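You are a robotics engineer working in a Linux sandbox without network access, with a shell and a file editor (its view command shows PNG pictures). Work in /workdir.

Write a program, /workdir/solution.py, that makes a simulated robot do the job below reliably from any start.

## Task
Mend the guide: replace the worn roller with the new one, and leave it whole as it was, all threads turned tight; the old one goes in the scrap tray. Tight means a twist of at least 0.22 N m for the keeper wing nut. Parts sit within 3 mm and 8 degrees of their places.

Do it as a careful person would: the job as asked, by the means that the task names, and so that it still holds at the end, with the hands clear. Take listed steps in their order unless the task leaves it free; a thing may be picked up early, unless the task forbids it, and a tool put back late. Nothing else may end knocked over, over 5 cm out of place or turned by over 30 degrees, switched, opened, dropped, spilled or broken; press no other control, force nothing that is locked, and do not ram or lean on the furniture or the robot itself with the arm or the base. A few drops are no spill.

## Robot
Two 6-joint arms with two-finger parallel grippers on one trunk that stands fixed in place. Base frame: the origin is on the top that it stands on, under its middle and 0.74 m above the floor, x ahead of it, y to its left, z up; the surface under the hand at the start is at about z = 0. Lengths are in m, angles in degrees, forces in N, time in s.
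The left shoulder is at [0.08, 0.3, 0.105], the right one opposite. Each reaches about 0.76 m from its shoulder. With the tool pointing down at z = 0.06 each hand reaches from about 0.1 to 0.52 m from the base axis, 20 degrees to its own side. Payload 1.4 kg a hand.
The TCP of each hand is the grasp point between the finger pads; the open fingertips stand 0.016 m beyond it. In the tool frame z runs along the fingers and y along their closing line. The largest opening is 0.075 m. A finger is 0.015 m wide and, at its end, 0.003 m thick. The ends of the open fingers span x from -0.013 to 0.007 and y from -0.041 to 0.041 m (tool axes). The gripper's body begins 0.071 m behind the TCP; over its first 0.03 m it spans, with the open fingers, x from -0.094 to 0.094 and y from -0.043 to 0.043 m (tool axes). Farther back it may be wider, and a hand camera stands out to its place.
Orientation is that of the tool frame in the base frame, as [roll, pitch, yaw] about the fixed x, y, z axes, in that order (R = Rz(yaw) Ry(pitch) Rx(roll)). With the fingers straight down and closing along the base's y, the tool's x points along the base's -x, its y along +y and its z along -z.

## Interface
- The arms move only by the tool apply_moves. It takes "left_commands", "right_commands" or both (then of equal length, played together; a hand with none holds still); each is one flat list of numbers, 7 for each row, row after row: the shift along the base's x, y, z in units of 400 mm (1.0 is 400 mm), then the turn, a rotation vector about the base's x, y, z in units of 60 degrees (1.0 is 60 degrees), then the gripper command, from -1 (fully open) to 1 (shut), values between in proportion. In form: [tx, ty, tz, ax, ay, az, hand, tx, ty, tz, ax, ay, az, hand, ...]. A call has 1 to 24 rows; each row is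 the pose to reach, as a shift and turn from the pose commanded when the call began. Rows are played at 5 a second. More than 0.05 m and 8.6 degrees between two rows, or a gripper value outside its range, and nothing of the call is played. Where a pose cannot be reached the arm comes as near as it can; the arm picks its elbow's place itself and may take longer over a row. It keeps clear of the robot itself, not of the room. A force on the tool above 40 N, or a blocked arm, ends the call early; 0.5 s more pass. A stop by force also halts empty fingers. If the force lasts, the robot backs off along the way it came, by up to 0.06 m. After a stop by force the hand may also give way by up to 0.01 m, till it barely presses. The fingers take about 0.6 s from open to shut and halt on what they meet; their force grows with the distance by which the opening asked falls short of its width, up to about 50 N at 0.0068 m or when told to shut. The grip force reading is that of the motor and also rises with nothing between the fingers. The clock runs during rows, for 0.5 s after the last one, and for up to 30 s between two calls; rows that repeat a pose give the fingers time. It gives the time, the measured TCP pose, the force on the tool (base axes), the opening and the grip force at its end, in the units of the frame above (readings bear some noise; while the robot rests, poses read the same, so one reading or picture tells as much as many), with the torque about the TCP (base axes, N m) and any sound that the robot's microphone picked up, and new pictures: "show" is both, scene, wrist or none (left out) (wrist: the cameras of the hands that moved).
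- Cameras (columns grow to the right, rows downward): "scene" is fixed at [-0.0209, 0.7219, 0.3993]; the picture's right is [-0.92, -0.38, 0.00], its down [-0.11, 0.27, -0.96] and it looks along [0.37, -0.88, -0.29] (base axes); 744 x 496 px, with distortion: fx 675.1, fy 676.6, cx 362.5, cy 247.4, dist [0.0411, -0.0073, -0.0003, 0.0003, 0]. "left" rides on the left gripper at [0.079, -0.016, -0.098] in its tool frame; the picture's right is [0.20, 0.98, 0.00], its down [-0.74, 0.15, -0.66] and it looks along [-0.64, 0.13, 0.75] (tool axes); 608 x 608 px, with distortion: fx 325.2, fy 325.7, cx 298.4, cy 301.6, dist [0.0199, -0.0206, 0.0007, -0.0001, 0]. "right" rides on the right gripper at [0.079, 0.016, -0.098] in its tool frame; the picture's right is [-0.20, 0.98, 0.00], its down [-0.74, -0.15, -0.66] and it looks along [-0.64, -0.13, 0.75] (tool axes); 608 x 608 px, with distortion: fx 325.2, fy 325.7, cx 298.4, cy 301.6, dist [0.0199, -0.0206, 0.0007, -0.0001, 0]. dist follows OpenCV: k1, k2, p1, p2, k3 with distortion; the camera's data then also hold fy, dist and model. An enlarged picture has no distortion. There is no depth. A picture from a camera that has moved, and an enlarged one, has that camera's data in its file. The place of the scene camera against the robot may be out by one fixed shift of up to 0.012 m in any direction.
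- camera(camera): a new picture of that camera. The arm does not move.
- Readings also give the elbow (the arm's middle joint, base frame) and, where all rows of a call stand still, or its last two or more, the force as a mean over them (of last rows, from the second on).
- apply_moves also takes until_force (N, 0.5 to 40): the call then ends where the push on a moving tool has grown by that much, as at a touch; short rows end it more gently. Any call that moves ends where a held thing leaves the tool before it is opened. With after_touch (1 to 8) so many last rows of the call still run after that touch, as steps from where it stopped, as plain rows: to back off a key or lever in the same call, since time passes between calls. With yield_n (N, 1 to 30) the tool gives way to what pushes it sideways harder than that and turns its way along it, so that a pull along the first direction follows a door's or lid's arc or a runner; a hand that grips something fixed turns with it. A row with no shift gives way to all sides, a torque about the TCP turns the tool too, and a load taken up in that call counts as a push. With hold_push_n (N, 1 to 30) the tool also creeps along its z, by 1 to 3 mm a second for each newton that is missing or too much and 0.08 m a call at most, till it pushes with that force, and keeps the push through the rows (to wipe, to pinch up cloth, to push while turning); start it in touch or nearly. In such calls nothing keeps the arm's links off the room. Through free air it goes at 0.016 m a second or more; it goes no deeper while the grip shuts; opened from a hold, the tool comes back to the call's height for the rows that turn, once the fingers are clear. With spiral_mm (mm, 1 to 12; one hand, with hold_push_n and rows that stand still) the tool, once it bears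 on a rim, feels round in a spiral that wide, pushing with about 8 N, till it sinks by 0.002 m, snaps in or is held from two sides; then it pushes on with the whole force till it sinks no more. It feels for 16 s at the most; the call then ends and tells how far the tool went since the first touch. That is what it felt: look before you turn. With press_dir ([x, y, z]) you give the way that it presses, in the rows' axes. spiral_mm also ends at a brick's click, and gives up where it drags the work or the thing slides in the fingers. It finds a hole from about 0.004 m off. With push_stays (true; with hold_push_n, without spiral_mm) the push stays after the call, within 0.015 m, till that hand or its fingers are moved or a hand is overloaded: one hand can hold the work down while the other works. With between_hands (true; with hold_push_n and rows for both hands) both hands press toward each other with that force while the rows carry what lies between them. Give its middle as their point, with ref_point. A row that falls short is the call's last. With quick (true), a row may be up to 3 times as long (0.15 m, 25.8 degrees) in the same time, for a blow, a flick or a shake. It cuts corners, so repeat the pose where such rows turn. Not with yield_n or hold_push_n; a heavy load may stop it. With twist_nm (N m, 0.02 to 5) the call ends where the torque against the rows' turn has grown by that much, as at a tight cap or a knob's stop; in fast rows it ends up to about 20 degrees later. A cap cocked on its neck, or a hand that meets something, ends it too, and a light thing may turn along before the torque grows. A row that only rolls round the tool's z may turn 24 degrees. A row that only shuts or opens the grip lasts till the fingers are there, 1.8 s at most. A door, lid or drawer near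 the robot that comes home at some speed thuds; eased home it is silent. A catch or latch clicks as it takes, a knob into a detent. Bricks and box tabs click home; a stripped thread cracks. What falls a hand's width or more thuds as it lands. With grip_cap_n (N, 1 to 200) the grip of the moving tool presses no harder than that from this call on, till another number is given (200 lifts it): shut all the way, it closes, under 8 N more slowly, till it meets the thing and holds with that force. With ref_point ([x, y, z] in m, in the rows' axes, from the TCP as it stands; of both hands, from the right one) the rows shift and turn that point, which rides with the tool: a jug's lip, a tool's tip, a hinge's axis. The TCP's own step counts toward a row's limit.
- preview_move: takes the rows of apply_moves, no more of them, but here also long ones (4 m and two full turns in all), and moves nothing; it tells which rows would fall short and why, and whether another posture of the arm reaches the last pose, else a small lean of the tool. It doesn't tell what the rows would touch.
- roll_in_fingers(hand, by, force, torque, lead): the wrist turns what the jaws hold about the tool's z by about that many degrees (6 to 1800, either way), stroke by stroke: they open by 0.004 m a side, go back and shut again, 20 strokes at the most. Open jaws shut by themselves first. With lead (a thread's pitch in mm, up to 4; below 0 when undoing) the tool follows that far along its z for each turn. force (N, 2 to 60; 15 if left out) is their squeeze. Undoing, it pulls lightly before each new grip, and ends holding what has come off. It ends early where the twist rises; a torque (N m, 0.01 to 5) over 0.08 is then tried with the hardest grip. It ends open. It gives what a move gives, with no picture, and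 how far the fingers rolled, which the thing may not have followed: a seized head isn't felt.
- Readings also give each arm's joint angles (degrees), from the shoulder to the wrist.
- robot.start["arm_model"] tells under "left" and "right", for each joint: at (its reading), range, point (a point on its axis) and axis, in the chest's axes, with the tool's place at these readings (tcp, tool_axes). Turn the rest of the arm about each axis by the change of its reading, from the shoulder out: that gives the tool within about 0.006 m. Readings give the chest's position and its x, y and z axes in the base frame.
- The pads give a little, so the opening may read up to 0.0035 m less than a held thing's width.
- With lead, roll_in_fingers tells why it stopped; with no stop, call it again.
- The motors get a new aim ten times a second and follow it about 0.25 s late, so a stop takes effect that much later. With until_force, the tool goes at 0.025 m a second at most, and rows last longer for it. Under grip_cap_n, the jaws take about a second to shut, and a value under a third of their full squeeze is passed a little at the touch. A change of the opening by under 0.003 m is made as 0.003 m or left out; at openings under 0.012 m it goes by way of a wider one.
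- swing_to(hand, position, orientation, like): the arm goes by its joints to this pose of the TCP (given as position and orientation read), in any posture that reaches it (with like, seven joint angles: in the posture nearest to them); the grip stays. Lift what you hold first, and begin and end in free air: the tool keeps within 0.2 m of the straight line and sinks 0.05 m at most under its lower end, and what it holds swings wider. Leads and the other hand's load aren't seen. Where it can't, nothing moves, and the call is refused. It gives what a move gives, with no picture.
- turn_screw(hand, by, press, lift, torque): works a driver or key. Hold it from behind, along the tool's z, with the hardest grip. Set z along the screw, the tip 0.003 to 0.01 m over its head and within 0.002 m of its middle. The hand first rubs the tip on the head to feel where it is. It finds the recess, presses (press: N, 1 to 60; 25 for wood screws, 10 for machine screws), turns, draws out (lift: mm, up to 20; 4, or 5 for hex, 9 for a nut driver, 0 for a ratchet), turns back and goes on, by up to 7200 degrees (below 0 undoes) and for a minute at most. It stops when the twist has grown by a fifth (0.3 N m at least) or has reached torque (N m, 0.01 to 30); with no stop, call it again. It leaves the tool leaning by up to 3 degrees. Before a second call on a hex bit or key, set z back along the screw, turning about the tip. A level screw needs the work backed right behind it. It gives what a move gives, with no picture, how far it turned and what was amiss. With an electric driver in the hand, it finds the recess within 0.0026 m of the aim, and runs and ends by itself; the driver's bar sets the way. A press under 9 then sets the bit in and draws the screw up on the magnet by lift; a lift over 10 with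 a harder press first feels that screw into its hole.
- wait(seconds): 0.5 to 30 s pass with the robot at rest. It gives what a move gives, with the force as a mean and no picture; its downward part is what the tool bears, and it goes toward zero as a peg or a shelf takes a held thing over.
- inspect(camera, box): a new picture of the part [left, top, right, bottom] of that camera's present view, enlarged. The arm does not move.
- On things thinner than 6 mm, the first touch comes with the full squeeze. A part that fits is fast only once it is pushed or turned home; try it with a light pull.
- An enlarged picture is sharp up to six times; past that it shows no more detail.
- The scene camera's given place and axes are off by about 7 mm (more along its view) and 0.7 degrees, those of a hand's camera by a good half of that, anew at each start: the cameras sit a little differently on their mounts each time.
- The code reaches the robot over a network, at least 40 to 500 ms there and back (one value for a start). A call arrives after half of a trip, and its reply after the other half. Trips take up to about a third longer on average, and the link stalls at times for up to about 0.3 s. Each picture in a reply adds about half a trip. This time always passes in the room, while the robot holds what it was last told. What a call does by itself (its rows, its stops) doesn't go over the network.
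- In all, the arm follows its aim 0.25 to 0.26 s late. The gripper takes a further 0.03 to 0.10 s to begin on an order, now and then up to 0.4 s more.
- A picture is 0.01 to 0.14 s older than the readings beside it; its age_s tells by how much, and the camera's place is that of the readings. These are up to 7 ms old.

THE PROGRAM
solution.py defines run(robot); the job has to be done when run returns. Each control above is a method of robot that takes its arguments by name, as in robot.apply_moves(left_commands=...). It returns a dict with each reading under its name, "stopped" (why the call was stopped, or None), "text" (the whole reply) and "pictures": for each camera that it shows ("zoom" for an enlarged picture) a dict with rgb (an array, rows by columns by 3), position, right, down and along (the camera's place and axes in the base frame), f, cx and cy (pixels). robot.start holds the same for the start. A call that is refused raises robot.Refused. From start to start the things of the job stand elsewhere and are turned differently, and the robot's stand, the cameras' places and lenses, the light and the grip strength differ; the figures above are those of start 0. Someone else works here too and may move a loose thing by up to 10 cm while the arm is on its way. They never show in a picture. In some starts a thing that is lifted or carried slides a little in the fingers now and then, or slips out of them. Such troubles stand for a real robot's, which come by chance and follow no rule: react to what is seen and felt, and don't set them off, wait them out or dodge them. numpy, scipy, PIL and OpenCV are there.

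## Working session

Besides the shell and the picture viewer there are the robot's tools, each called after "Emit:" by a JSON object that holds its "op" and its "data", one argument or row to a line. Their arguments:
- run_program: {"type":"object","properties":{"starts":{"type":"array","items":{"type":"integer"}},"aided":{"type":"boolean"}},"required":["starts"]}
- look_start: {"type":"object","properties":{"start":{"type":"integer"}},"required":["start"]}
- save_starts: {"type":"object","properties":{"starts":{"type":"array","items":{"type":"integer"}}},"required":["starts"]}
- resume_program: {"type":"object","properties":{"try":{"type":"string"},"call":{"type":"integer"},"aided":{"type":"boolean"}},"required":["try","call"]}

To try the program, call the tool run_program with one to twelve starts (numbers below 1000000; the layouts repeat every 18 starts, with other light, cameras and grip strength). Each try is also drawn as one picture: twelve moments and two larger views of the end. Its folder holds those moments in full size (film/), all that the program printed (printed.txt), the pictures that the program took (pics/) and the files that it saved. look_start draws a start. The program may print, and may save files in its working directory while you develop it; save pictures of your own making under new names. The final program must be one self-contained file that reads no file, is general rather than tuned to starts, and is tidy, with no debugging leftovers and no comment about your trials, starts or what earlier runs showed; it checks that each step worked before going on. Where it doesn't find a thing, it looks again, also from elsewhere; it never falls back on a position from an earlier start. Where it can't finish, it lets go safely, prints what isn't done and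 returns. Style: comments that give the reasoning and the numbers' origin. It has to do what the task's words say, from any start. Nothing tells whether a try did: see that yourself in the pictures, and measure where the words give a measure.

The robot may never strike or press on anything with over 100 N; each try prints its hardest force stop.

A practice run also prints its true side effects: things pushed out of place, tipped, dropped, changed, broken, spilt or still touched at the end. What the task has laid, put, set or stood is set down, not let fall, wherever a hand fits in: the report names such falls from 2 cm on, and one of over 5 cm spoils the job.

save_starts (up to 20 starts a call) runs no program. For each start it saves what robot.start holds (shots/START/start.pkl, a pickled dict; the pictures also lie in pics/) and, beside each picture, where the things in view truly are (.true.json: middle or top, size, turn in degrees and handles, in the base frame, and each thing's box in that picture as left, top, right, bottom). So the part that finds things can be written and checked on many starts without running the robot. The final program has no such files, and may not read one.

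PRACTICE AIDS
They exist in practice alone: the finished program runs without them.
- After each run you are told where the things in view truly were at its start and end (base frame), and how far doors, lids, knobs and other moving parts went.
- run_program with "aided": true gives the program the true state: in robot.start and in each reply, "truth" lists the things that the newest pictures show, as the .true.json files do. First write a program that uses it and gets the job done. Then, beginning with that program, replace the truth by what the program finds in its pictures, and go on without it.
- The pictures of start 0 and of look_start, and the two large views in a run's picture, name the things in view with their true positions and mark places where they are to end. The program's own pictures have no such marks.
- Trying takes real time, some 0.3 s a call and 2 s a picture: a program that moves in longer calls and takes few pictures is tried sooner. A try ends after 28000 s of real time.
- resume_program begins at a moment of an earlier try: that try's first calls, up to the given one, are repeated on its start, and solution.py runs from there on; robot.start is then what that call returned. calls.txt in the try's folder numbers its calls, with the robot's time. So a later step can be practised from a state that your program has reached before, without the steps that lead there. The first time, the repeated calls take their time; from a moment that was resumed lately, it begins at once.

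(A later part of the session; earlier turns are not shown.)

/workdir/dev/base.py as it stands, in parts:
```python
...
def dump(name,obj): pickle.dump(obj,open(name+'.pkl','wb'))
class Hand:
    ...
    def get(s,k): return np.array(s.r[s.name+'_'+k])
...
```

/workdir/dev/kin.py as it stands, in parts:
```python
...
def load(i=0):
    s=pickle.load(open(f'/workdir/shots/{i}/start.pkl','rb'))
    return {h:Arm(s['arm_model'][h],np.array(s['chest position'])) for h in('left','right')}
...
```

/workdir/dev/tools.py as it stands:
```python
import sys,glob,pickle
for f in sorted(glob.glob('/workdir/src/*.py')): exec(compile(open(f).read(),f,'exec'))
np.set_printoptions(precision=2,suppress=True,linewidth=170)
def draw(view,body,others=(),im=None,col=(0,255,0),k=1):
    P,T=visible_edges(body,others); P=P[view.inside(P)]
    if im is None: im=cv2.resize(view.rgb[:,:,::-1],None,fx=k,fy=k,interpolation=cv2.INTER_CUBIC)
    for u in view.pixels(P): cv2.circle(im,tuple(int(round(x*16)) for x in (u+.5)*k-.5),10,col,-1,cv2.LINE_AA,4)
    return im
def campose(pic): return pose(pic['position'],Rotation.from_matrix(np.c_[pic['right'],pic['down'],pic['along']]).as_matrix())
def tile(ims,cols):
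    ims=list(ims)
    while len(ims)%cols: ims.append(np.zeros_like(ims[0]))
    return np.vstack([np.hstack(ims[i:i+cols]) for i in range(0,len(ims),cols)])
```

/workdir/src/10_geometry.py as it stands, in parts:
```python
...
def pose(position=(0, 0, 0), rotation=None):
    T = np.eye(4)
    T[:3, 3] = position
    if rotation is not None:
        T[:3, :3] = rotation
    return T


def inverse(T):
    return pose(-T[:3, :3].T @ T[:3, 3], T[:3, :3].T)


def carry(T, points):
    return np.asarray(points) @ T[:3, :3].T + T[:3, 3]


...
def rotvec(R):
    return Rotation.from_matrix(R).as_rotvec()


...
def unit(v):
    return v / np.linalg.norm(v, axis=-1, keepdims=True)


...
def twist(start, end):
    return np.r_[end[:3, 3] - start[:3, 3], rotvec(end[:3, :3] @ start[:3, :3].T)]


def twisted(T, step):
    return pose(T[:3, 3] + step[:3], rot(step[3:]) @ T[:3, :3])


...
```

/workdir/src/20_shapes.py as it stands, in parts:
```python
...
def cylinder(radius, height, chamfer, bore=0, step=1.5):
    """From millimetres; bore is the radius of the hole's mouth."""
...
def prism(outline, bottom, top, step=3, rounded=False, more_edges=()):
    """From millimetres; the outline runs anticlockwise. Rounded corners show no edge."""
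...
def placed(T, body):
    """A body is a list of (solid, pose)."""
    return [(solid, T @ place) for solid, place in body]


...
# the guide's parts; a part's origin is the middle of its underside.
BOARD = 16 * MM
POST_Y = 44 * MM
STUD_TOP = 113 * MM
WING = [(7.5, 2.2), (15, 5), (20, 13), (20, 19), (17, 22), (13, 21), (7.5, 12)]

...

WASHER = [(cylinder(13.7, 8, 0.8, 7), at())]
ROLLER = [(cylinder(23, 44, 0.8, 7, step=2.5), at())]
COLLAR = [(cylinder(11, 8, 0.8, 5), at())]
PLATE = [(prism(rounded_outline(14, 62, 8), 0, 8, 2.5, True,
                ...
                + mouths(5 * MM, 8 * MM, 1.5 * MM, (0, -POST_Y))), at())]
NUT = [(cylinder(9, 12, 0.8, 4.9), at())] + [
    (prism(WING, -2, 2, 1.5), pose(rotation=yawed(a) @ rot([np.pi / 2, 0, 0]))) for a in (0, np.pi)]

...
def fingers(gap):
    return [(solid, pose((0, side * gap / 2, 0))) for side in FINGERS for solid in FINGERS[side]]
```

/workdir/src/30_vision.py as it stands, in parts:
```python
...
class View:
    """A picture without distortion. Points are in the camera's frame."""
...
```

```bash
cd /workdir; python3 - <<'E'
import pickle,numpy as np
d=pickle.load(open('runs/004_start6/data.pkl','rb'))
for r,z in d[:2]:
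    print(type(r), r.keys() if isinstance(r,dict) else None)
    print({k:(v if k!='rgb' else v.shape) for k,v in z.items()})
d=pickle.load(open('runs/006_start15/data.pkl','rb'))
print(type(d), d.keys() if isinstance(d,dict) else len(d))
s,rec,data=pickle.load(open('runs/005_start6/data.pkl','rb'))
print(len(data), type(data[0]), [type(x) for x in data[0]] if not isinstance(data[0],dict) else data[0].keys())
f=pickle.load(open('/tmp/fits.pkl','rb')); print(type(f), f.keys() if isinstance(f,dict) else len(f))
E
cat runs/005_start6/calls.txt | head -12; cat runs/005_start6/printed.txt | tail -5; ls -la runs/005_start6/pics | head -8; ls -la --time-style=full-iso runs/005_start*/calls.txt runs/005_start*/pics/000_left.png runs/005_start*/solution.py
```

```text
<class 'dict'> dict_keys(['stopped', 'text', 'taken', 'truth', 'pictures'])
{'position': array([0.2364, 0.1659, 0.2445]), 'right': array([ 0.3578,  0.9309, -0.0734]), 'down': array([ 0.4907, -0.1205,  0.8629]), 'along': array([ 0.7945, -0.3448, -0.5   ]), 'f': 1650.1, 'cx': 270.5, 'cy': 943.5, 'age_s': 0.117, 'rgb': (608, 608, 3)}
<class 'dict'> dict_keys(['stopped', 'text', 'taken', 'truth', 'pictures'])
{'position': array([0.2509, 0.1566, 0.225 ]), 'right': array([ 0.3514,  0.9353, -0.0409]), 'down': array([ 0.6012, -0.192 ,  0.7757]), 'along': array([ 0.7177, -0.2972, -0.6298]), 'f': 1648.9, 'cx': 295.7, 'cy': 670.6, 'age_s': 0.121, 'rgb': (608, 608, 3)}
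<class 'dict'> dict_keys([('left', -1), ('left', -0.4), ('left', 0.2), ('left', 0.7), ('left', 1), ('right', -1), ('right', -0.4), ('right', 0.2), ('right', 0.7), ('right', 1), ('s', 0), ('s', 1), ('s', 2), ('s', 3)])
42 <class 'dict'> dict_keys(['stopped', 'text', 'taken', 'truth', 'pictures', 'clock', 'left_position', 'left_orientation', 'left_force', 'left_moment', 'left_finger_gap', 'left_finger_force', 'left_joint angles', 'left_elbow', 'right_position', 'right_orientation', 'right_force', 'right_moment', 'right_finger_gap', 'right_finger_force', 'right_joint angles', 'right_elbow', "left joints allow a turn about the tool's z of", 'chest position', 'chest axes', 'cmd'])
<class 'dict'> dict_keys([6, 1, 10])
1 1.3 s apply_moves
2 4.3 s apply_moves
3 4.8 s camera
4 7.3 s apply_moves
5 7.8 s camera
6 10.5 s apply_moves
7 11.0 s camera
8 13.5 s apply_moves
9 13.9 s camera
10 17.2 s apply_moves
11 17.6 s camera
12 19.5 s apply_moves
total 21388
drwxr-xr-x 2 agent agent   4096 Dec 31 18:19 .
drwxr-xr-x 4 agent agent   4096 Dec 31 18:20 ..
-rw-r--r-- 1 agent agent    278 Jan  1  1970 000_left.json
-rw-r--r-- 1 agent agent 446997 Jan  1  1970 000_left.png
-rw-r--r-- 1 agent agent    279 Jan  1  1970 000_right.json
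-rw-r--r-- 1 agent agent 412961 Jan  1  1970 000_right.png
-rw-r--r-- 1 agent agent    274 Jan  1  1970 000_scene.json
-rw-r--r-- 1 agent agent   3512 1970-01-01 00:00:00.000000000 +0000 runs/005_start1/calls.txt
-rw-r--r-- 1 agent agent 542839 1970-01-01 00:00:00.000000000 +0000 runs/005_start1/pics/000_left.png
-rw-r--r-- 1 agent agent   4264 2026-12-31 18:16:01.867281915 +0000 runs/005_start1/solution.py
-rw-r--r-- 1 agent agent   3516 1970-01-01 00:00:00.000000000 +0000 runs/005_start10/calls.txt
-rw-r--r-- 1 agent agent 482139 1970-01-01 00:00:00.000000000 +0000 runs/005_start10/pics/000_left.png
-rw-r--r-- 1 agent agent   4264 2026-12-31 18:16:02.425507842 +0000 runs/005_start10/solution.py
-rw-r--r-- 1 agent agent   3509 1970-01-01 00:00:00.000000000 +0000 runs/005_start6/calls.txt
-rw-r--r-- 1 agent agent 446997 1970-01-01 00:00:00.000000000 +0000 runs/005_start6/pics/000_left.png
-rw-r--r-- 1 agent agent   4264 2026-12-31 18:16:02.987887779 +0000 runs/005_start6/solution.py
```

```bash
cd /workdir; df -h . | tail -1; python3 - <<'E'
import re
s=open('src/20_shapes.py').read()
s=s.replace("BOARD = 16 * MM","BOARD = 10 * MM")
s=s.replace("WING = [(7.5, 2.2), (15, 5), (20, 13), (20, 19), (17, 22), (13, 21), (7.5, 12)]","WING = [(7.5, 2), (15, 5), (20, 13), (20, 19), (17, 22), (13, 21), (7.5, 12)]")
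s=s.replace("WASHER = [(cylinder(13.7, 8, 0.8, 7), at())]","WASHER = [(cylinder(13.9, 8, 0.65, 7), at())]")
s=s.replace("ROLLER = [(cylinder(23, 44, 0.8, 7, step=2.5), at())]","ROLLER = [(cylinder(23.1, 44, 0.65, 7, step=2.5), at())]")
s=s.replace("COLLAR = [(cylinder(11, 8, 0.8, 5), at())]","COLLAR = [(cylinder(11, 8, 0.65, 5), at())]")
s=s.replace("NUT = [(cylinder(9, 12, 0.8, 4.9), at())]","NUT = [(cylinder(9, 12, 0.65, 4.95), at())]")
s=s.replace("prism(WING, -2, 2, 1.5)","prism(WING, -2.25, 2.25, 1.5)")
open('src/20_shapes.py','w').write(s)
E
cat > /tmp/t1.py <<'E'
exec(open('/workdir/dev/tools.py').read())
import time
d=pickle.load(open('/workdir/runs/006_start15/data.pkl','rb'))
st=pickle.load(open('/workdir/shots/15/start.pkl','rb'))
ims=[]
for hand in('left','right'):
    T0=pose(st[hand+'_position'],Rotation.from_euler('xyz',st[hand+'_orientation'],degrees=True).as_matrix())
    mount=inverse(T0)@campose(st['pictures'][hand])
    print(hand,mount[:3,3]*1e3)
    for g in(-1,-.4,.2,.7,1):
        gap,pic,zoom,_=d[hand,g]
        guess=inverse(mount)
        t=time.time()
        vs=[View(pic),View(zoom)]
        f=Fit(vs,fingers(gap),guess,guess,[4*MM]*3+[.5*DEG]*3)
        e=twist(np.eye(4),mount@f.pose)
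        print(g,round(gap,4),'score %.2f n %d'%(f.score,f.count),e[:3]*1e3,e[3:]/DEG,'sd',np.sqrt(np.diag(np.linalg.inv(f.information+np.diag(1/f.doubt**2))))*[1e3,1e3,1e3,57,57,57],'%.1fs'%(time.time()-t))
        if hand=='left' and g>-1: ims.append(draw(vs[1],placed(f.pose,fingers(gap))))
cv2.imwrite('/tmp/a.png',tile(ims,2))
E
python3 /tmp/t1.py
```

```text
/dev/vda        252G  1.8G   80G   3% /
left [ 79.16 -16.08 -97.81]
-1 0.075 score 0.90 n 97 [-8.29  1.95  2.07] [-0.46 -0.95 -0.12] sd [0.12 0.1  0.18 0.19 0.28 0.28] 0.3s
-0.4 0.053 score 0.93 n 111 [-8.25  1.9   2.02] [-0.52 -1.01 -0.26] sd [0.14 0.07 0.23 0.13 0.26 0.27] 0.3s
0.2 0.03 score 0.88 n 89 [-7.98  1.84  1.44] [-0.22 -0.8  -0.3 ] sd [0.32 0.11 0.62 0.13 0.26 0.3 ] 0.2s
0.7 0.011 score 0.87 n 89 [-7.28  1.7   0.46] [-0.12 -0.77 -0.32] sd [0.66 0.17 1.11 0.11 0.32 0.27] 0.2s
1 0.0 score 0.55 n 56 [-7.14  2.16 -1.97] [-0.61 -0.39  0.06] sd [1.98 0.39 2.62 0.21 0.44 0.49] 0.2s
right [ 78.75  15.87 -99.11]
-1 0.075 score 0.87 n 93 [ 2.6   0.63 -5.03] [ 0.16 -0.36 -0.02] sd [0.1  0.11 0.17 0.21 0.25 0.27] 0.2s
-0.4 0.053 score 0.87 n 104 [ 2.62  0.67 -4.92] [ 0.27 -0.2   0.08] sd [0.12 0.07 0.21 0.15 0.26 0.27] 0.2s
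0.2 0.03 score 0.90 n 89 [ 2.18  0.49 -3.99] [ 0.57 -0.33  0.22] sd [0.29 0.11 0.62 0.13 0.24 0.29] 0.2s
0.7 0.011 score 0.94 n 89 [ 2.61  0.65 -4.82] [ 0.35 -0.25  0.28] sd [0.55 0.15 1.04 0.1  0.29 0.26] 0.2s
1 0.0 score 0.88 n 57 [-6.63 -1.32  5.41] [ 0.35 -0.67 -0.04] sd [1.31 0.3  2.07 0.17 0.38 0.49] 0.2s
```

View /tmp/a.png

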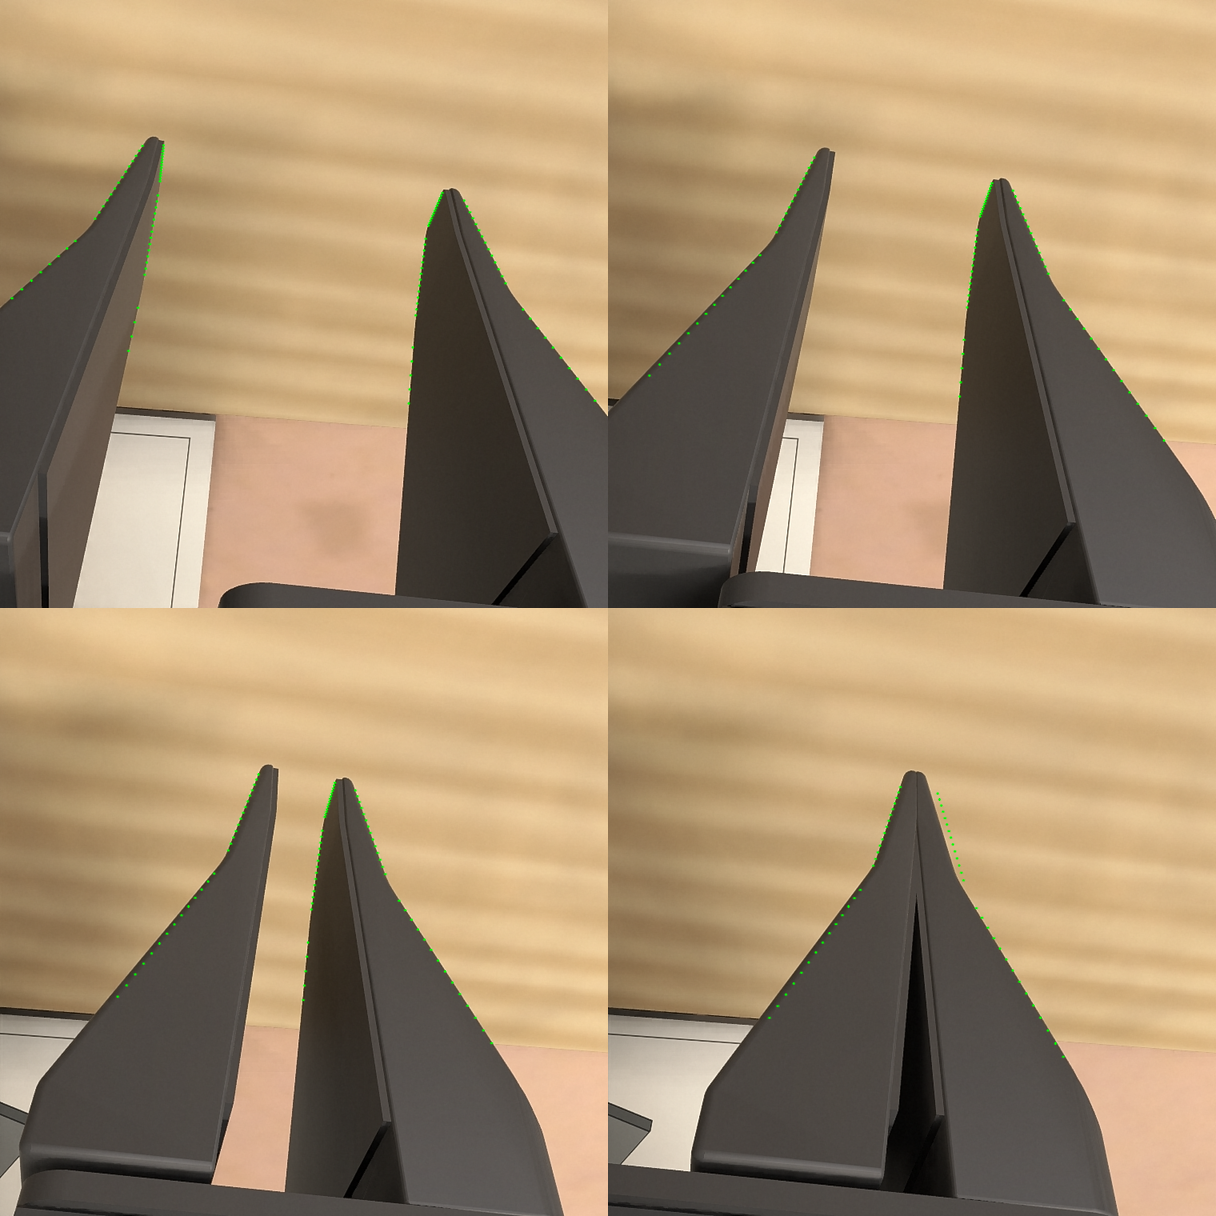

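```bash
cd /workdir; cat > src/40_arm.py <<'E'


# -------------------------------------------------------------------- arms

class Arm:
    """The arm's kinematics in the base frame, as its motors read them; angles in radians."""

    JOINTS = [0, 1, 3, 4, 5, 6]  # The readings list seven joints, of which the third is fixed.

    def __init__(self, start, name):
        model = {key: np.array(value) for key, value in start["arm_model"][name].items()}
        chest = pose(start["chest position"], np.array(start["chest axes"]).T)
        self.zero = model["at"][self.JOINTS] * DEG
        self.low, self.high = model["range"][self.JOINTS].T * DEG
        self.points = carry(chest, model["point"][self.JOINTS])
        self.axes = unit(model["axis"][self.JOINTS]) @ chest[:3, :3].T
        self.home = chest @ pose(model["tcp"], rot(rotvec(model["tool_axes"].T)))

    def forward(self, q):
        """The tool's pose, and its twist for a turn of each joint."""
        T, axes, points = np.eye(4), [], []
        for R, axis, point in zip(rot(self.axes * (q - self.zero)[:, None]), self.axes, self.points):
            axes.append(T[:3, :3] @ axis)
            points.append(carry(T, point))
            T = T @ pose(point - R @ point, R)
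        T = T @ self.home
        return T, np.c_[np.cross(axes, T[:3, 3] - points), axes].T

    def solve(self, T, q, low=-np.inf, high=np.inf):
        """Joint angles near q for a pose. At a joint's limit the position comes first."""
        weight = np.array([1, 1, 1, 0.02, 0.02, 0.02])
        q = np.clip(q, low, high)
        for _ in range(40):
            here, J = self.forward(q)
            miss, J = weight * twist(here, T), weight[:, None] * J
            step = np.linalg.solve(J.T @ J + 1e-6 * np.eye(6), J.T @ miss)
            J = J * ~(((q <= low) & (step < 0)) | ((q >= high) & (step > 0)))
            step = np.linalg.solve(J.T @ J + 1e-6 * np.eye(6), J.T @ miss)
            q = np.clip(q + step / max(1, abs(step).max() / 0.25), low, high)
            if abs(step).max() < 2e-4:
                break
        return q


def lever(arm):
    """Maps a body's twist about one point to its twist about a point that lies arm farther on."""
    M = np.eye(6)
    M[:3, 3:] = np.cross(np.eye(3), arm).T
    return M


def spin(T):
    """Maps a twist in the axes of a pose to one in the world's axes."""
    return np.kron(np.eye(2), T[:3, :3])


class Calibration:
    """Where the hand camera truly is in the world, for given readings of the joints.

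    A Kalman filter learns, from each sight of a known thing, the place of the robot's base,
    the camera's mount, a fixed offset for each joint, and the joints' play, which is
    forgotten as the arm moves on.
    """

    PLAY = 0.15 * DEG

    def __init__(self, arm, mount):
        self.arm, self.base, self.mount = arm, np.eye(4), mount
        self.offsets, self.play, self.seen_at = np.zeros(6), np.zeros(6), arm.zero
        self.covariance = np.diag(np.r_[[3 * MM] * 3, [0.3 * DEG] * 3, [1 * MM] * 3, [0.6 * DEG] * 3,
                                        [1.5 * DEG] * 6, [self.PLAY] * 6] ** 2)

    def camera(self, q):
        return self.base @ self.arm.forward(q + self.offsets + self.play)[0] @ self.mount

    def joints(self, camera, q, margin):
        """The readings at which the camera has this pose, or comes nearest to it."""
        shift = self.offsets + self.play
        return self.arm.solve(inverse(self.base) @ camera @ inverse(self.mount), q + shift,
                              self.arm.low + shift + margin, self.arm.high + shift - margin) - shift

    def move_to(self, q):
        """Forget the play of each joint as far as it has turned since the last sight."""
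        kept = np.exp(-abs(q - self.seen_at).max() / (6 * DEG))
        fade = np.r_[np.ones(18), np.full(6, kept)]
        self.covariance = self.covariance * np.outer(fade, fade) + np.diag((1 - fade ** 2) * self.PLAY ** 2)
        self.play, self.seen_at = self.play * kept, q

    def rates(self, q, point):
        """The camera's twist about a point of the world, for each of the unknowns."""
        tool, J = self.arm.forward(q + self.offsets + self.play)
        tool = self.base @ tool
        about_tool = lever(point - tool[:3, 3])
        joints = about_tool @ spin(self.base) @ J
        return np.c_[lever(point - self.base[:3, 3]), about_tool @ spin(tool), joints, joints]

    def learn(self, q, point, correction, information):
        """Take in that the camera lies off its believed pose by a twist about a point."""
        H = self.rates(q, point)
        floor = np.diag(np.r_[[0.15 * MM] * 3, [0.1 * DEG] * 3] ** 2)
        gain = self.covariance @ H.T @ np.linalg.solve(
            np.eye(6) + information @ (H @ self.covariance @ H.T + floor), information)
        step = gain @ correction
        self.covariance = self.covariance - gain @ H @ self.covariance
        self.base = twisted(self.base, step[:6])
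        self.mount = twisted(np.eye(4), step[6:12]) @ self.mount
        self.offsets, self.play = self.offsets + step[12:18], self.play + step[18:]
E
cat > /tmp/t2.py <<'E'
exec(open('/workdir/dev/tools.py').read())
import time,os
G={6:(.34,.075),1:(.39,.025),10:(.39,.125)}
def guide():
    b=list(BRACKET)+placed(at(0,0,84,0),PLATE)
    for y in(-44,44):
        b+=placed(at(0,y,22),WASHER)+placed(at(0,y,30),ROLLER)+placed(at(0,y,74),WASHER)+placed(at(0,y,92),COLLAR)+placed(at(0,y,100,np.pi/2),NUT)
    return b
GU=guide()
out={}
for s in G:
    st,rec,data=pickle.load(open(f'/workdir/runs/005_start{s}/data.pkl','rb'))
    arm=Arm(st,'left')
    T0=pose(st['left_position'],Rotation.from_euler('xyz',st['left_orientation'],degrees=True).as_matrix())
    nom=inverse(T0)@campose(st['pictures']['left'])
    es=[]
    for d in data[:8]:
        f=Fit([View(d['pictures']['left'])],fingers(d['left_finger_gap']),inverse(nom),inverse(nom),[4*MM]*3+[.5*DEG]*3)
        e=twist(np.eye(4),nom@f.pose); print(s,'%.2f'%f.score,f.count,e[:3]*1e3,e[3:]/DEG); es.append(e)
    F=inverse(nom)@twisted(np.eye(4),np.median(es,0))
    cal=Calibration(arm,inverse(F)); cal.base=pose((-G[s][0],-G[s][1],0))
    q=arm.zero; meas=[]
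    for d in data:
        pic=d['pictures']['left']; q=arm.solve(campose(pic)@inverse(nom),q)
        cal.move_to(q); cam=cal.camera(q); tip=(cam@F)[:3,3]
        piv=pose((0,0,.09)); 
        f=Fit([View(pic)],GU,inverse(cam),inverse(cam)@piv,[6*MM]*3+[.04]*3,placed(F,fingers(d['left_finger_gap'])+[(PALM,np.eye(4))]))
        true=inverse(f.pose)
        e=twist(cam@F,true@F)
        corr=twist(piv,true@inverse(cam)@piv)
        print('%.2f'%f.score,e[:3]*1e3,e[3:]/DEG)
        if f.score>.5:
            cal.learn(q,piv[:3,3],corr,f.information); meas.append((q,true,f.information))
    out[s]=(st,F,meas)
    print('offs',cal.offsets/DEG,'base',cal.base[:3,3]*1e3,rotvec(cal.base[:3,:3])/DEG,'mount',twist(np.eye(4),cal.mount@F)*[1e3,1e3,1e3,57,57,57])
pickle.dump(out,open('/tmp/meas.pkl','wb'))
E
python3 /tmp/t2.py
```

```text
6 0.88 122 [-3.7  -2.57  1.56] [-0.49 -0.21  0.41]
6 0.91 122 [-3.65 -2.76  1.24] [-0.4  -0.32  0.28]
6 0.89 122 [-3.6  -2.62  1.76] [-0.59 -0.11  0.39]
6 0.93 122 [-3.61 -2.78  1.29] [-0.43 -0.25  0.24]
6 0.91 122 [-3.7  -2.76  1.16] [-0.46 -0.32  0.26]
6 0.88 122 [-3.6  -2.76  1.14] [-0.45 -0.31  0.27]
6 0.86 122 [-3.48 -2.67  1.35] [-0.48 -0.09  0.47]
6 0.92 122 [-3.66 -2.77  1.3 ] [-0.45 -0.29  0.22]
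0.71 [ 0.59  5.2  -4.44] [1.4  1.44 1.56]
0.73 [-0.02  0.3   0.38] [ 0.17  0.2  -0.01]
0.76 [0.91 1.41 1.63] [ 0.46 -0.2  -0.03]
0.73 [-1.44 -2.73 -0.38] [-0.06 -0.02 -0.31]
0.77 [ 0.25  1.38 -0.46] [ 0.29 -0.23 -0.02]
0.76 [ 0.01 -1.21  1.03] [ 0.15 -0.31 -0.18]
0.75 [1.23 1.26 0.16] [0.11 0.22 0.27]
0.72 [ 0.34  0.36 -0.5 ] [-0.04  0.17  0.05]
0.77 [-0.98  0.36 -0.1 ] [ 0.3  -0.32 -0.37]
0.77 [-0.83 -0.75  0.01] [ 0.21 -0.22 -0.03]
0.73 [ 0.06  0.82 -0.72] [0.1  0.3  0.11]
0.73 [ 1.39 -1.02  1.06] [-0.13  0.   -0.21]
0.74 [ 0.37  0.93 -0.2 ] [-0.14 -0.05  0.12]
0.74 [-0.06 -0.82  0.45] [-0.01  0.03 -0.13]
0.76 [0.75 0.98 0.37] [ 0.02 -0.01  0.11]
0.74 [-0.19 -1.65  0.11] [-0.08  0.09 -0.13]
0.73 [ 0.63  0.66 -0.37] [0.02 0.1  0.2 ]
0.75 [-0.62 -1.8   0.19] [-0.12  0.28 -0.34]
0.74 [0.79 1.01 0.08] [ 0.19 -0.12  0.31]
0.74 [-0.03 -0.52  0.01] [-0.02 -0.16 -0.22]
0.73 [-0.27  0.57 -0.  ] [-0.16 -0.02  0.11]
0.74 [ 0.69  0.24 -0.34] [ 0.09 -0.08  0.06]
0.74 [ 0.06 -0.94 -0.27] [-0.11  0.13 -0.15]
0.75 [-0.25  0.25  0.48] [0.07 0.08 0.01]
0.75 [ 0.19 -0.15  0.35] [ 0.   -0.02 -0.02]
0.74 [ 0.34 -0.2   0.19] [ 0.03 -0.02  0.02]
0.75 [0.17 0.01 0.33] [ 0.04 -0.06  0.02]
0.76 [ 0.48 -0.37 -0.11] [ 0.03  0.07 -0.  ]
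0.75 [ 0.66 -0.13  0.07] [ 0.03  0.05 -0.01]
0.75 [1.38 1.05 0.1 ] [0.04 0.1  0.22]
0.74 [-0.99 -0.72  0.27] [-0.07 -0.14 -0.17]
0.75 [-0.39 -0.84 -0.45] [ 0.01 -0.05 -0.14]
0.75 [ 1.26  1.5  -0.27] [0.04 0.13 0.3 ]
0.75 [-0.11  0.66 -0.24] [0.04 0.07 0.11]
0.75 [-0.89 -1.36 -0.  ] [-0.05  0.08 -0.3 ]
0.75 [ 0.09 -0.46  0.09] [ 0.01  0.   -0.08]
0.75 [ 0.17 -0.19  0.12] [ 0.02  0.03 -0.09]
0.75 [ 0.05 -0.52  0.14] [-0.04  0.06 -0.1 ]
0.75 [-0.02 -0.37 -0.03] [-0.06  0.17 -0.08]
0.75 [-0.01  1.45 -0.39] [0.   0.13 0.15]
0.75 [ 0.03  0.42 -0.01] [-0.08  0.03 -0.01]
0.75 [0.06 0.45 0.17] [-0.09 -0.22  0.1 ]
offs [-0.17  0.01  0.84  1.68  0.91  0.99] base [-334.16  -75.01    0.33] [ 0.23 -0.06 -0.3 ] mount [-1.65  0.35 -1.19 -0.24 -0.42 -0.26]
1 0.89 123 [ 0.87  0.49 -0.77] [ 0.16 -0.11 -0.08]
1 0.93 123 [ 0.8   0.43 -0.69] [ 0.18 -0.21 -0.21]
1 0.94 123 [ 0.84  0.39 -0.66] [ 0.18 -0.13 -0.23]
1 0.92 123 [ 0.77  0.39 -0.77] [ 0.13 -0.2  -0.23]
1 0.92 123 [ 0.84  0.42 -0.8 ] [ 0.13 -0.21 -0.18]
1 0.94 122 [ 0.77  0.44 -0.55] [ 0.1  -0.15 -0.26]
1 0.90 123 [ 0.83  0.41 -0.92] [ 0.22 -0.22 -0.17]
1 0.88 123 [ 0.87  0.38 -0.97] [ 0.2  -0.16 -0.2 ]
0.72 [ 0.44  6.86 -3.86] [1.39 1.23 1.34]
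0.72 [0.65 0.18 0.49] [ 0.17  0.46 -0.16]
0.71 [-0.64 -1.32  0.61] [-0.06 -0.2  -0.37]
0.76 [ 0.46  1.22 -0.69] [ 0.65 -0.08  0.06]
0.75 [-1.33 -1.4   0.55] [ 0.1  -0.05 -0.24]
0.72 [ 0.17  0.42 -1.02] [-0.08  0.22  0.  ]
0.77 [-0.98  0.37 -0.02] [ 0.44 -0.24 -0.26]
0.75 [-0.22 -0.14  0.16] [ 0.15 -0.06 -0.07]
0.72 [ 0.51  0.62 -1.04] [-0.04  0.42  0.11]
0.73 [ 1.23 -1.07  0.39] [ 0.07 -0.05 -0.35]
0.74 [-0.05  0.84 -0.2 ] [-0.18 -0.35 -0.  ]
0.75 [0.57 1.07 0.22] [-0.01  0.03  0.04]
0.72 [ 0.04 -2.   -0.63] [ 0.09  0.28 -0.14]
0.75 [0.06 0.73 0.11] [-0.07 -0.04  0.18]
0.74 [-0.74 -1.78 -0.14] [-0.14  0.24 -0.41]
0.73 [0.88 0.97 0.3 ] [ 0.23 -0.06  0.31]
0.73 [-0.26 -0.91 -0.1 ] [ 0.04 -0.15 -0.3 ]
0.72 [-0.3   0.64  0.1 ] [-0.14 -0.06  0.16]
0.75 [ 0.19  0.42 -0.46] [0.06 0.04 0.06]
0.72 [-0.2  -1.34 -0.19] [-0.1   0.15 -0.2 ]
0.71 [ 0.09 -0.54  0.01] [ 0.02 -0.1  -0.3 ]
0.72 [1.48 1.48 0.61] [ 0.03 -0.06  0.12]
0.73 [-0.83 -1.83  0.61] [-0.06  0.05 -0.26]
0.74 [ 0.31  0.2  -0.66] [ 0.24  0.09 -0.02]
0.73 [ 0.22  0.02 -0.27] [ 0.08 -0.03 -0.  ]
0.73 [ 0.84  1.12 -0.04] [-0.1   0.18  0.21]
0.73 [-0.48 -0.29  0.4 ] [-0.15  0.07 -0.05]
0.73 [-1.23 -1.6   0.6 ] [-0.14  0.04 -0.17]
0.74 [0.86 1.04 0.44] [0.03 0.02 0.23]
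0.73 [ 0.67  0.65 -0.72] [0.06 0.1  0.09]
0.74 [ 0.02  0.2  -0.55] [-0.01  0.13  0.02]
0.74 [0.32 0.78 0.95] [ 0.03 -0.19  0.19]
0.74 [-1.14 -1.77 -0.54] [ 0.07  0.01 -0.25]
0.72 [-0.03 -0.44 -0.28] [ 0.04  0.01 -0.04]
0.73 [ 1.53  1.3  -0.61] [-0.05  0.22  0.29]
0.74 [-0.13  0.42 -0.11] [-0.04  0.17 -0.05]
0.74 [0.8  0.83 0.23] [ 0.07 -0.08  0.07]
0.74 [0.24 0.33 0.98] [-0.02 -0.32  0.09]
0.76 [0.2  0.33 0.04] [ 0.03 -0.03  0.13]
0.74 [-0.26 -0.35 -0.04] [-0.15  0.14  0.06]
0.74 [0.36 0.47 0.06] [-0.05  0.16  0.05]
0.74 [ 0.1   0.27 -0.65] [ 0.02  0.17 -0.08]
offs [0.09 0.16 0.37 2.04 1.19 0.89] base [-384.29  -23.34    1.16] [ 0.18  0.12 -0.28] mount [-1.17  0.09 -1.09 -0.18 -0.75 -0.16]
10 0.92 123 [-3.55  1.91 -1.8 ] [-0.06 -0.45 -0.21]
10 0.91 123 [-3.56  1.91 -1.58] [-0.06 -0.37 -0.23]
10 0.91 123 [-3.58  2.03 -1.61] [-0.13 -0.44 -0.1 ]
10 0.91 123 [-3.61  1.98 -1.32] [-0.13 -0.33 -0.24]
10 0.86 123 [-3.61  1.97 -1.65] [-0.1  -0.39 -0.17]
10 0.86 123 [-3.59  1.91 -1.75] [-0.06 -0.44 -0.2 ]
10 0.86 123 [-3.56  1.95 -1.74] [-0.09 -0.43 -0.19]
10 0.93 123 [-3.58  1.97 -1.57] [-0.17 -0.38 -0.26]
0.76 [-1.85  0.23  1.32] [ 0.32 -0.38  0.36]
0.76 [ 0.67 -0.64 -0.42] [0.13 0.43 0.06]
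0.79 [ 1.05 -0.1   0.13] [ 0.07 -0.14 -0.1 ]
0.73 [-0.5  -2.37 -0.75] [-0.09  0.14 -0.28]
0.81 [ 0.65  0.66 -0.6 ] [ 0.16  0.02 -0.11]
0.79 [ 0.19 -1.11  0.44] [ 0.06 -0.29 -0.35]
0.80 [ 1.02  1.24 -0.06] [0.13 0.15 0.21]
0.76 [-0.63 -1.43 -0.04] [ 0.06  0.14 -0.09]
0.79 [-0.49 -0.41 -0.07] [ 0.26 -0.12 -0.32]
0.80 [0.53 0.47 0.33] [0.05 0.07 0.06]
0.78 [ 0.02  0.86 -0.27] [0.04 0.25 0.21]
0.77 [ 1.33 -0.63  0.53] [-0.08  0.09 -0.31]
0.78 [-0.18  1.02  0.07] [-0.16 -0.14  0.05]
0.78 [ 0.18 -0.57  0.33] [ 0.07  0.01 -0.09]
0.80 [0.55 0.76 0.26] [-0.06  0.07  0.01]
0.78 [ 0.05 -0.95 -0.33] [-0.03  0.09 -0.09]
0.78 [ 0.62  0.67 -0.05] [-0.05  0.14  0.22]
0.79 [-0.17 -1.67 -0.44] [-0.12  0.41 -0.35]
0.76 [ 1.39  1.61 -0.23] [ 0.01 -0.03  0.3 ]
0.79 [-0.62 -0.2   0.1 ] [ 0.1  -0.13 -0.21]
0.78 [ 0.44  0.99 -0.49] [-0.19  0.11  0.12]
0.80 [-0.45  0.19 -0.21] [ 0.   -0.2   0.09]
0.78 [-0.29 -0.73 -0.05] [-0.05 -0.07 -0.16]
0.79 [-0.51  0.01  0.28] [ 0.03 -0.16  0.03]
0.79 [-0.25  0.12  0.4 ] [ 0.06 -0.14  0.04]
0.78 [ 0.01 -0.33 -0.14] [ 0.06 -0.05 -0.  ]
0.78 [0.01 0.35 0.35] [ 0.03 -0.09  0.07]
0.78 [-0.19 -0.38 -0.02] [-0.   -0.09 -0.06]
0.79 [0.39 0.44 0.15] [ 0.01 -0.1   0.06]
0.78 [0.54 1.21 0.02] [ 0.04 -0.08  0.17]
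0.79 [-0.06 -0.9  -0.22] [ 0.01  0.05 -0.15]
0.79 [-0.42 -0.64 -0.23] [ 0.06  0.01 -0.19]
0.79 [ 0.6   1.11 -0.12] [ 0.03 -0.03  0.25]
0.79 [ 0.4   0.59 -0.46] [0.08 0.08 0.2 ]
0.79 [-1.25 -1.55  0.4 ] [-0.01  0.   -0.3 ]
0.79 [-0.4  -0.25 -0.12] [ 0.05 -0.14 -0.05]
0.78 [-0.42 -0.09  0.21] [ 0.01 -0.09 -0.05]
0.78 [ 0.26 -0.3   0.24] [ 0.01 -0.08 -0.1 ]
0.79 [-0.22 -0.13 -0.33] [-0.09  0.13 -0.07]
0.80 [ 0.77  1.   -0.12] [-0.02  0.36  0.1 ]
0.80 [ 0.37  0.2  -0.01] [-0.05  0.19  0.02]
0.79 [0.15 0.57 0.32] [-0.03 -0.06  0.07]
offs [ 0.13 -0.12  0.77 -0.41  0.69  0.14] base [-390.51 -125.47    1.76] [ 0.23 -0.01  0.02] mount [-1.2  -0.19 -1.25  0.12 -0.49  0.03]
```

```bash
cd /workdir
python3 - <<'E'
import pickle,numpy as np,json
for i in range(18):
    s=pickle.load(open(f'shots/{i}/start.pkl','rb'))
    t=json.load(open(f'shots/{i}/pics/000_scene.true.json'))['things']
    names=set()
    for c in('scene','left','right'):
        for x in json.load(open(f'shots/{i}/pics/000_{c}.true.json'))['things']:
            if x['name'] not in('bronze washer','keeper plate','spacer collar','keeper wing nut','worn roller','guide scrap','scrap tray','guide bracket','gate guide kitting board') and not(x['name']=='new roller' and x['centre'][2]>.05): names.add((x['name'],tuple(x.get('centre',x.get('top'))),tuple(x['size']),x.get('yaw'),x.get('tilt')))
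    g=[x['centre'] for x in t if x['name']=='keeper plate']
    print(i,s['left_position'],s['right_position'],g,sorted(names))
E
```

```text
0 [0.3977, 0.2944, 0.1247] [0.3974, -0.2943, 0.1273] [[0.34, 0.075, 0.088]] [('new roller', (0.253, -0.154, 0.032), (0.047, 0.047, 0.044), -54.0, 0)]Traceback (most recent call last):
  File "<stdin>", line 8, in <module>
KeyError: 'size'
```

```bash
cd /workdir; python3 - <<'E'
import pickle,numpy as np,json
for i in range(18):
    s=pickle.load(open(f'shots/{i}/start.pkl','rb'))
    t=json.load(open(f'shots/{i}/pics/000_scene.true.json'))['things']
    names=set()
    for c in('scene','left','right'):
        for x in json.load(open(f'shots/{i}/pics/000_{c}.true.json'))['things']:
            if x['name'] not in('bronze washer','keeper plate','spacer collar','keeper wing nut','worn roller','guide scrap','scrap tray','guide bracket','gate guide kitting board') and not(x['name']=='new roller' and x['centre'][2]>.05): names.add((x['name'][:14],tuple(x.get('centre',x.get('top',[]))),x.get('tilt')))
    g=[x['centre'][:2] for x in t if x['name']=='keeper plate']
    print(i,s['left_position'],g,sorted(names))
E
```

```text
0 [0.3977, 0.2944, 0.1247] [[0.34, 0.075]] [('new roller', (0.253, -0.154, 0.032), 0)]
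1 [0.3974, 0.2933, 0.1147] [[0.39, 0.025]] [('green work t-s', (0.343, 0.592, 0.044), None), ('guide leaflet', (0.648, 0.039, 0.133), 0), ('new roller', (0.235, -0.2, 0.032), 0)]
2 [0.3976, 0.2941, 0.1145] [[0.34, 0.025]] [('green work t-s', (0.293, 0.592, 0.044), None), ('guide leaflet', (0.59, 0.025, 0.133), 0), ('new roller', (0.265, -0.232, 0.032), 0)]
3 [0.3977, 0.2943, 0.1141] [[0.39, 0.125]] [('new roller', (0.199, -0.087, 0.028), 18)]
4 [0.398, 0.2937, 0.1076] [[0.34, 0.075]] [('green work t-s', (0.293, 0.642, 0.044), None), ('guide leaflet', (0.593, 0.059, 0.133), 0), ('new roller', (0.221, -0.152, 0.032), 0)]
5 [0.3976, 0.2939, 0.1141] [[0.34, 0.075]] [('new roller', (0.214, -0.09, 0.032), 0)]
6 [0.3976, 0.294, 0.1145] [[0.34, 0.075]] [('green work t-s', (0.293, 0.642, 0.044), None), ('guide leaflet', (0.59, 0.075, 0.133), 0), ('new roller', (0.268, -0.079, 0.032), 0)]
7 [0.3977, 0.2945, 0.1146] [[0.34, 0.075]] [('new roller', (0.268, -0.141, 0.032), 0)]
8 [0.3976, 0.2938, 0.1149] [[0.39, 0.125]] [('new roller', (0.234, -0.095, 0.032), 0)]
9 [0.3976, 0.2943, 0.1124] [[0.34, 0.025]] [('green work t-s', (0.293, 0.592, 0.044), None), ('guide leaflet', (0.59, 0.025, 0.133), 0), ('new roller', (0.219, -0.147, 0.032), 0)]
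10 [0.3977, 0.2936, 0.1148] [[0.39, 0.125]] [('new roller', (0.267, -0.129, 0.032), 0)]
11 [0.3969, 0.2947, 0.115] [[0.39, 0.075]] [('green work t-s', (0.343, 0.642, 0.044), None), ('guide leaflet', (0.644, 0.003, 0.133), 0), ('new roller', (0.24, -0.05, 0.032), 0)]
12 [0.3963, 0.2935, 0.1152] [[0.39, 0.075]] [('new roller', (0.273, -0.064, 0.032), 0)]
13 [0.3979, 0.2943, 0.1142] [[0.39, 0.175]] [('new roller', (0.26, -0.01, 0.032), 0)]
14 [0.3971, 0.2947, 0.1145] [[0.34, 0.075]] [('guide leaflet', (0.596, 0.082, 0.133), 0)]
15 [0.3963, 0.2946, 0.116] [[0.34, 0.075]] [('new roller', (0.273, -0.061, 0.032), 0)]
16 [0.3975, 0.2946, 0.1069] [[0.34, 0.075]] [('green work t-s', (0.293, 0.642, 0.044), None), ('guide leaflet', (0.59, 0.075, 0.133), 0), ('new roller', (0.256, -0.121, 0.032), 0)]
17 [0.3971, 0.2941, 0.1143] [[0.39, 0.075]] [('new roller', (0.203, -0.113, 0.029), 22)]
```

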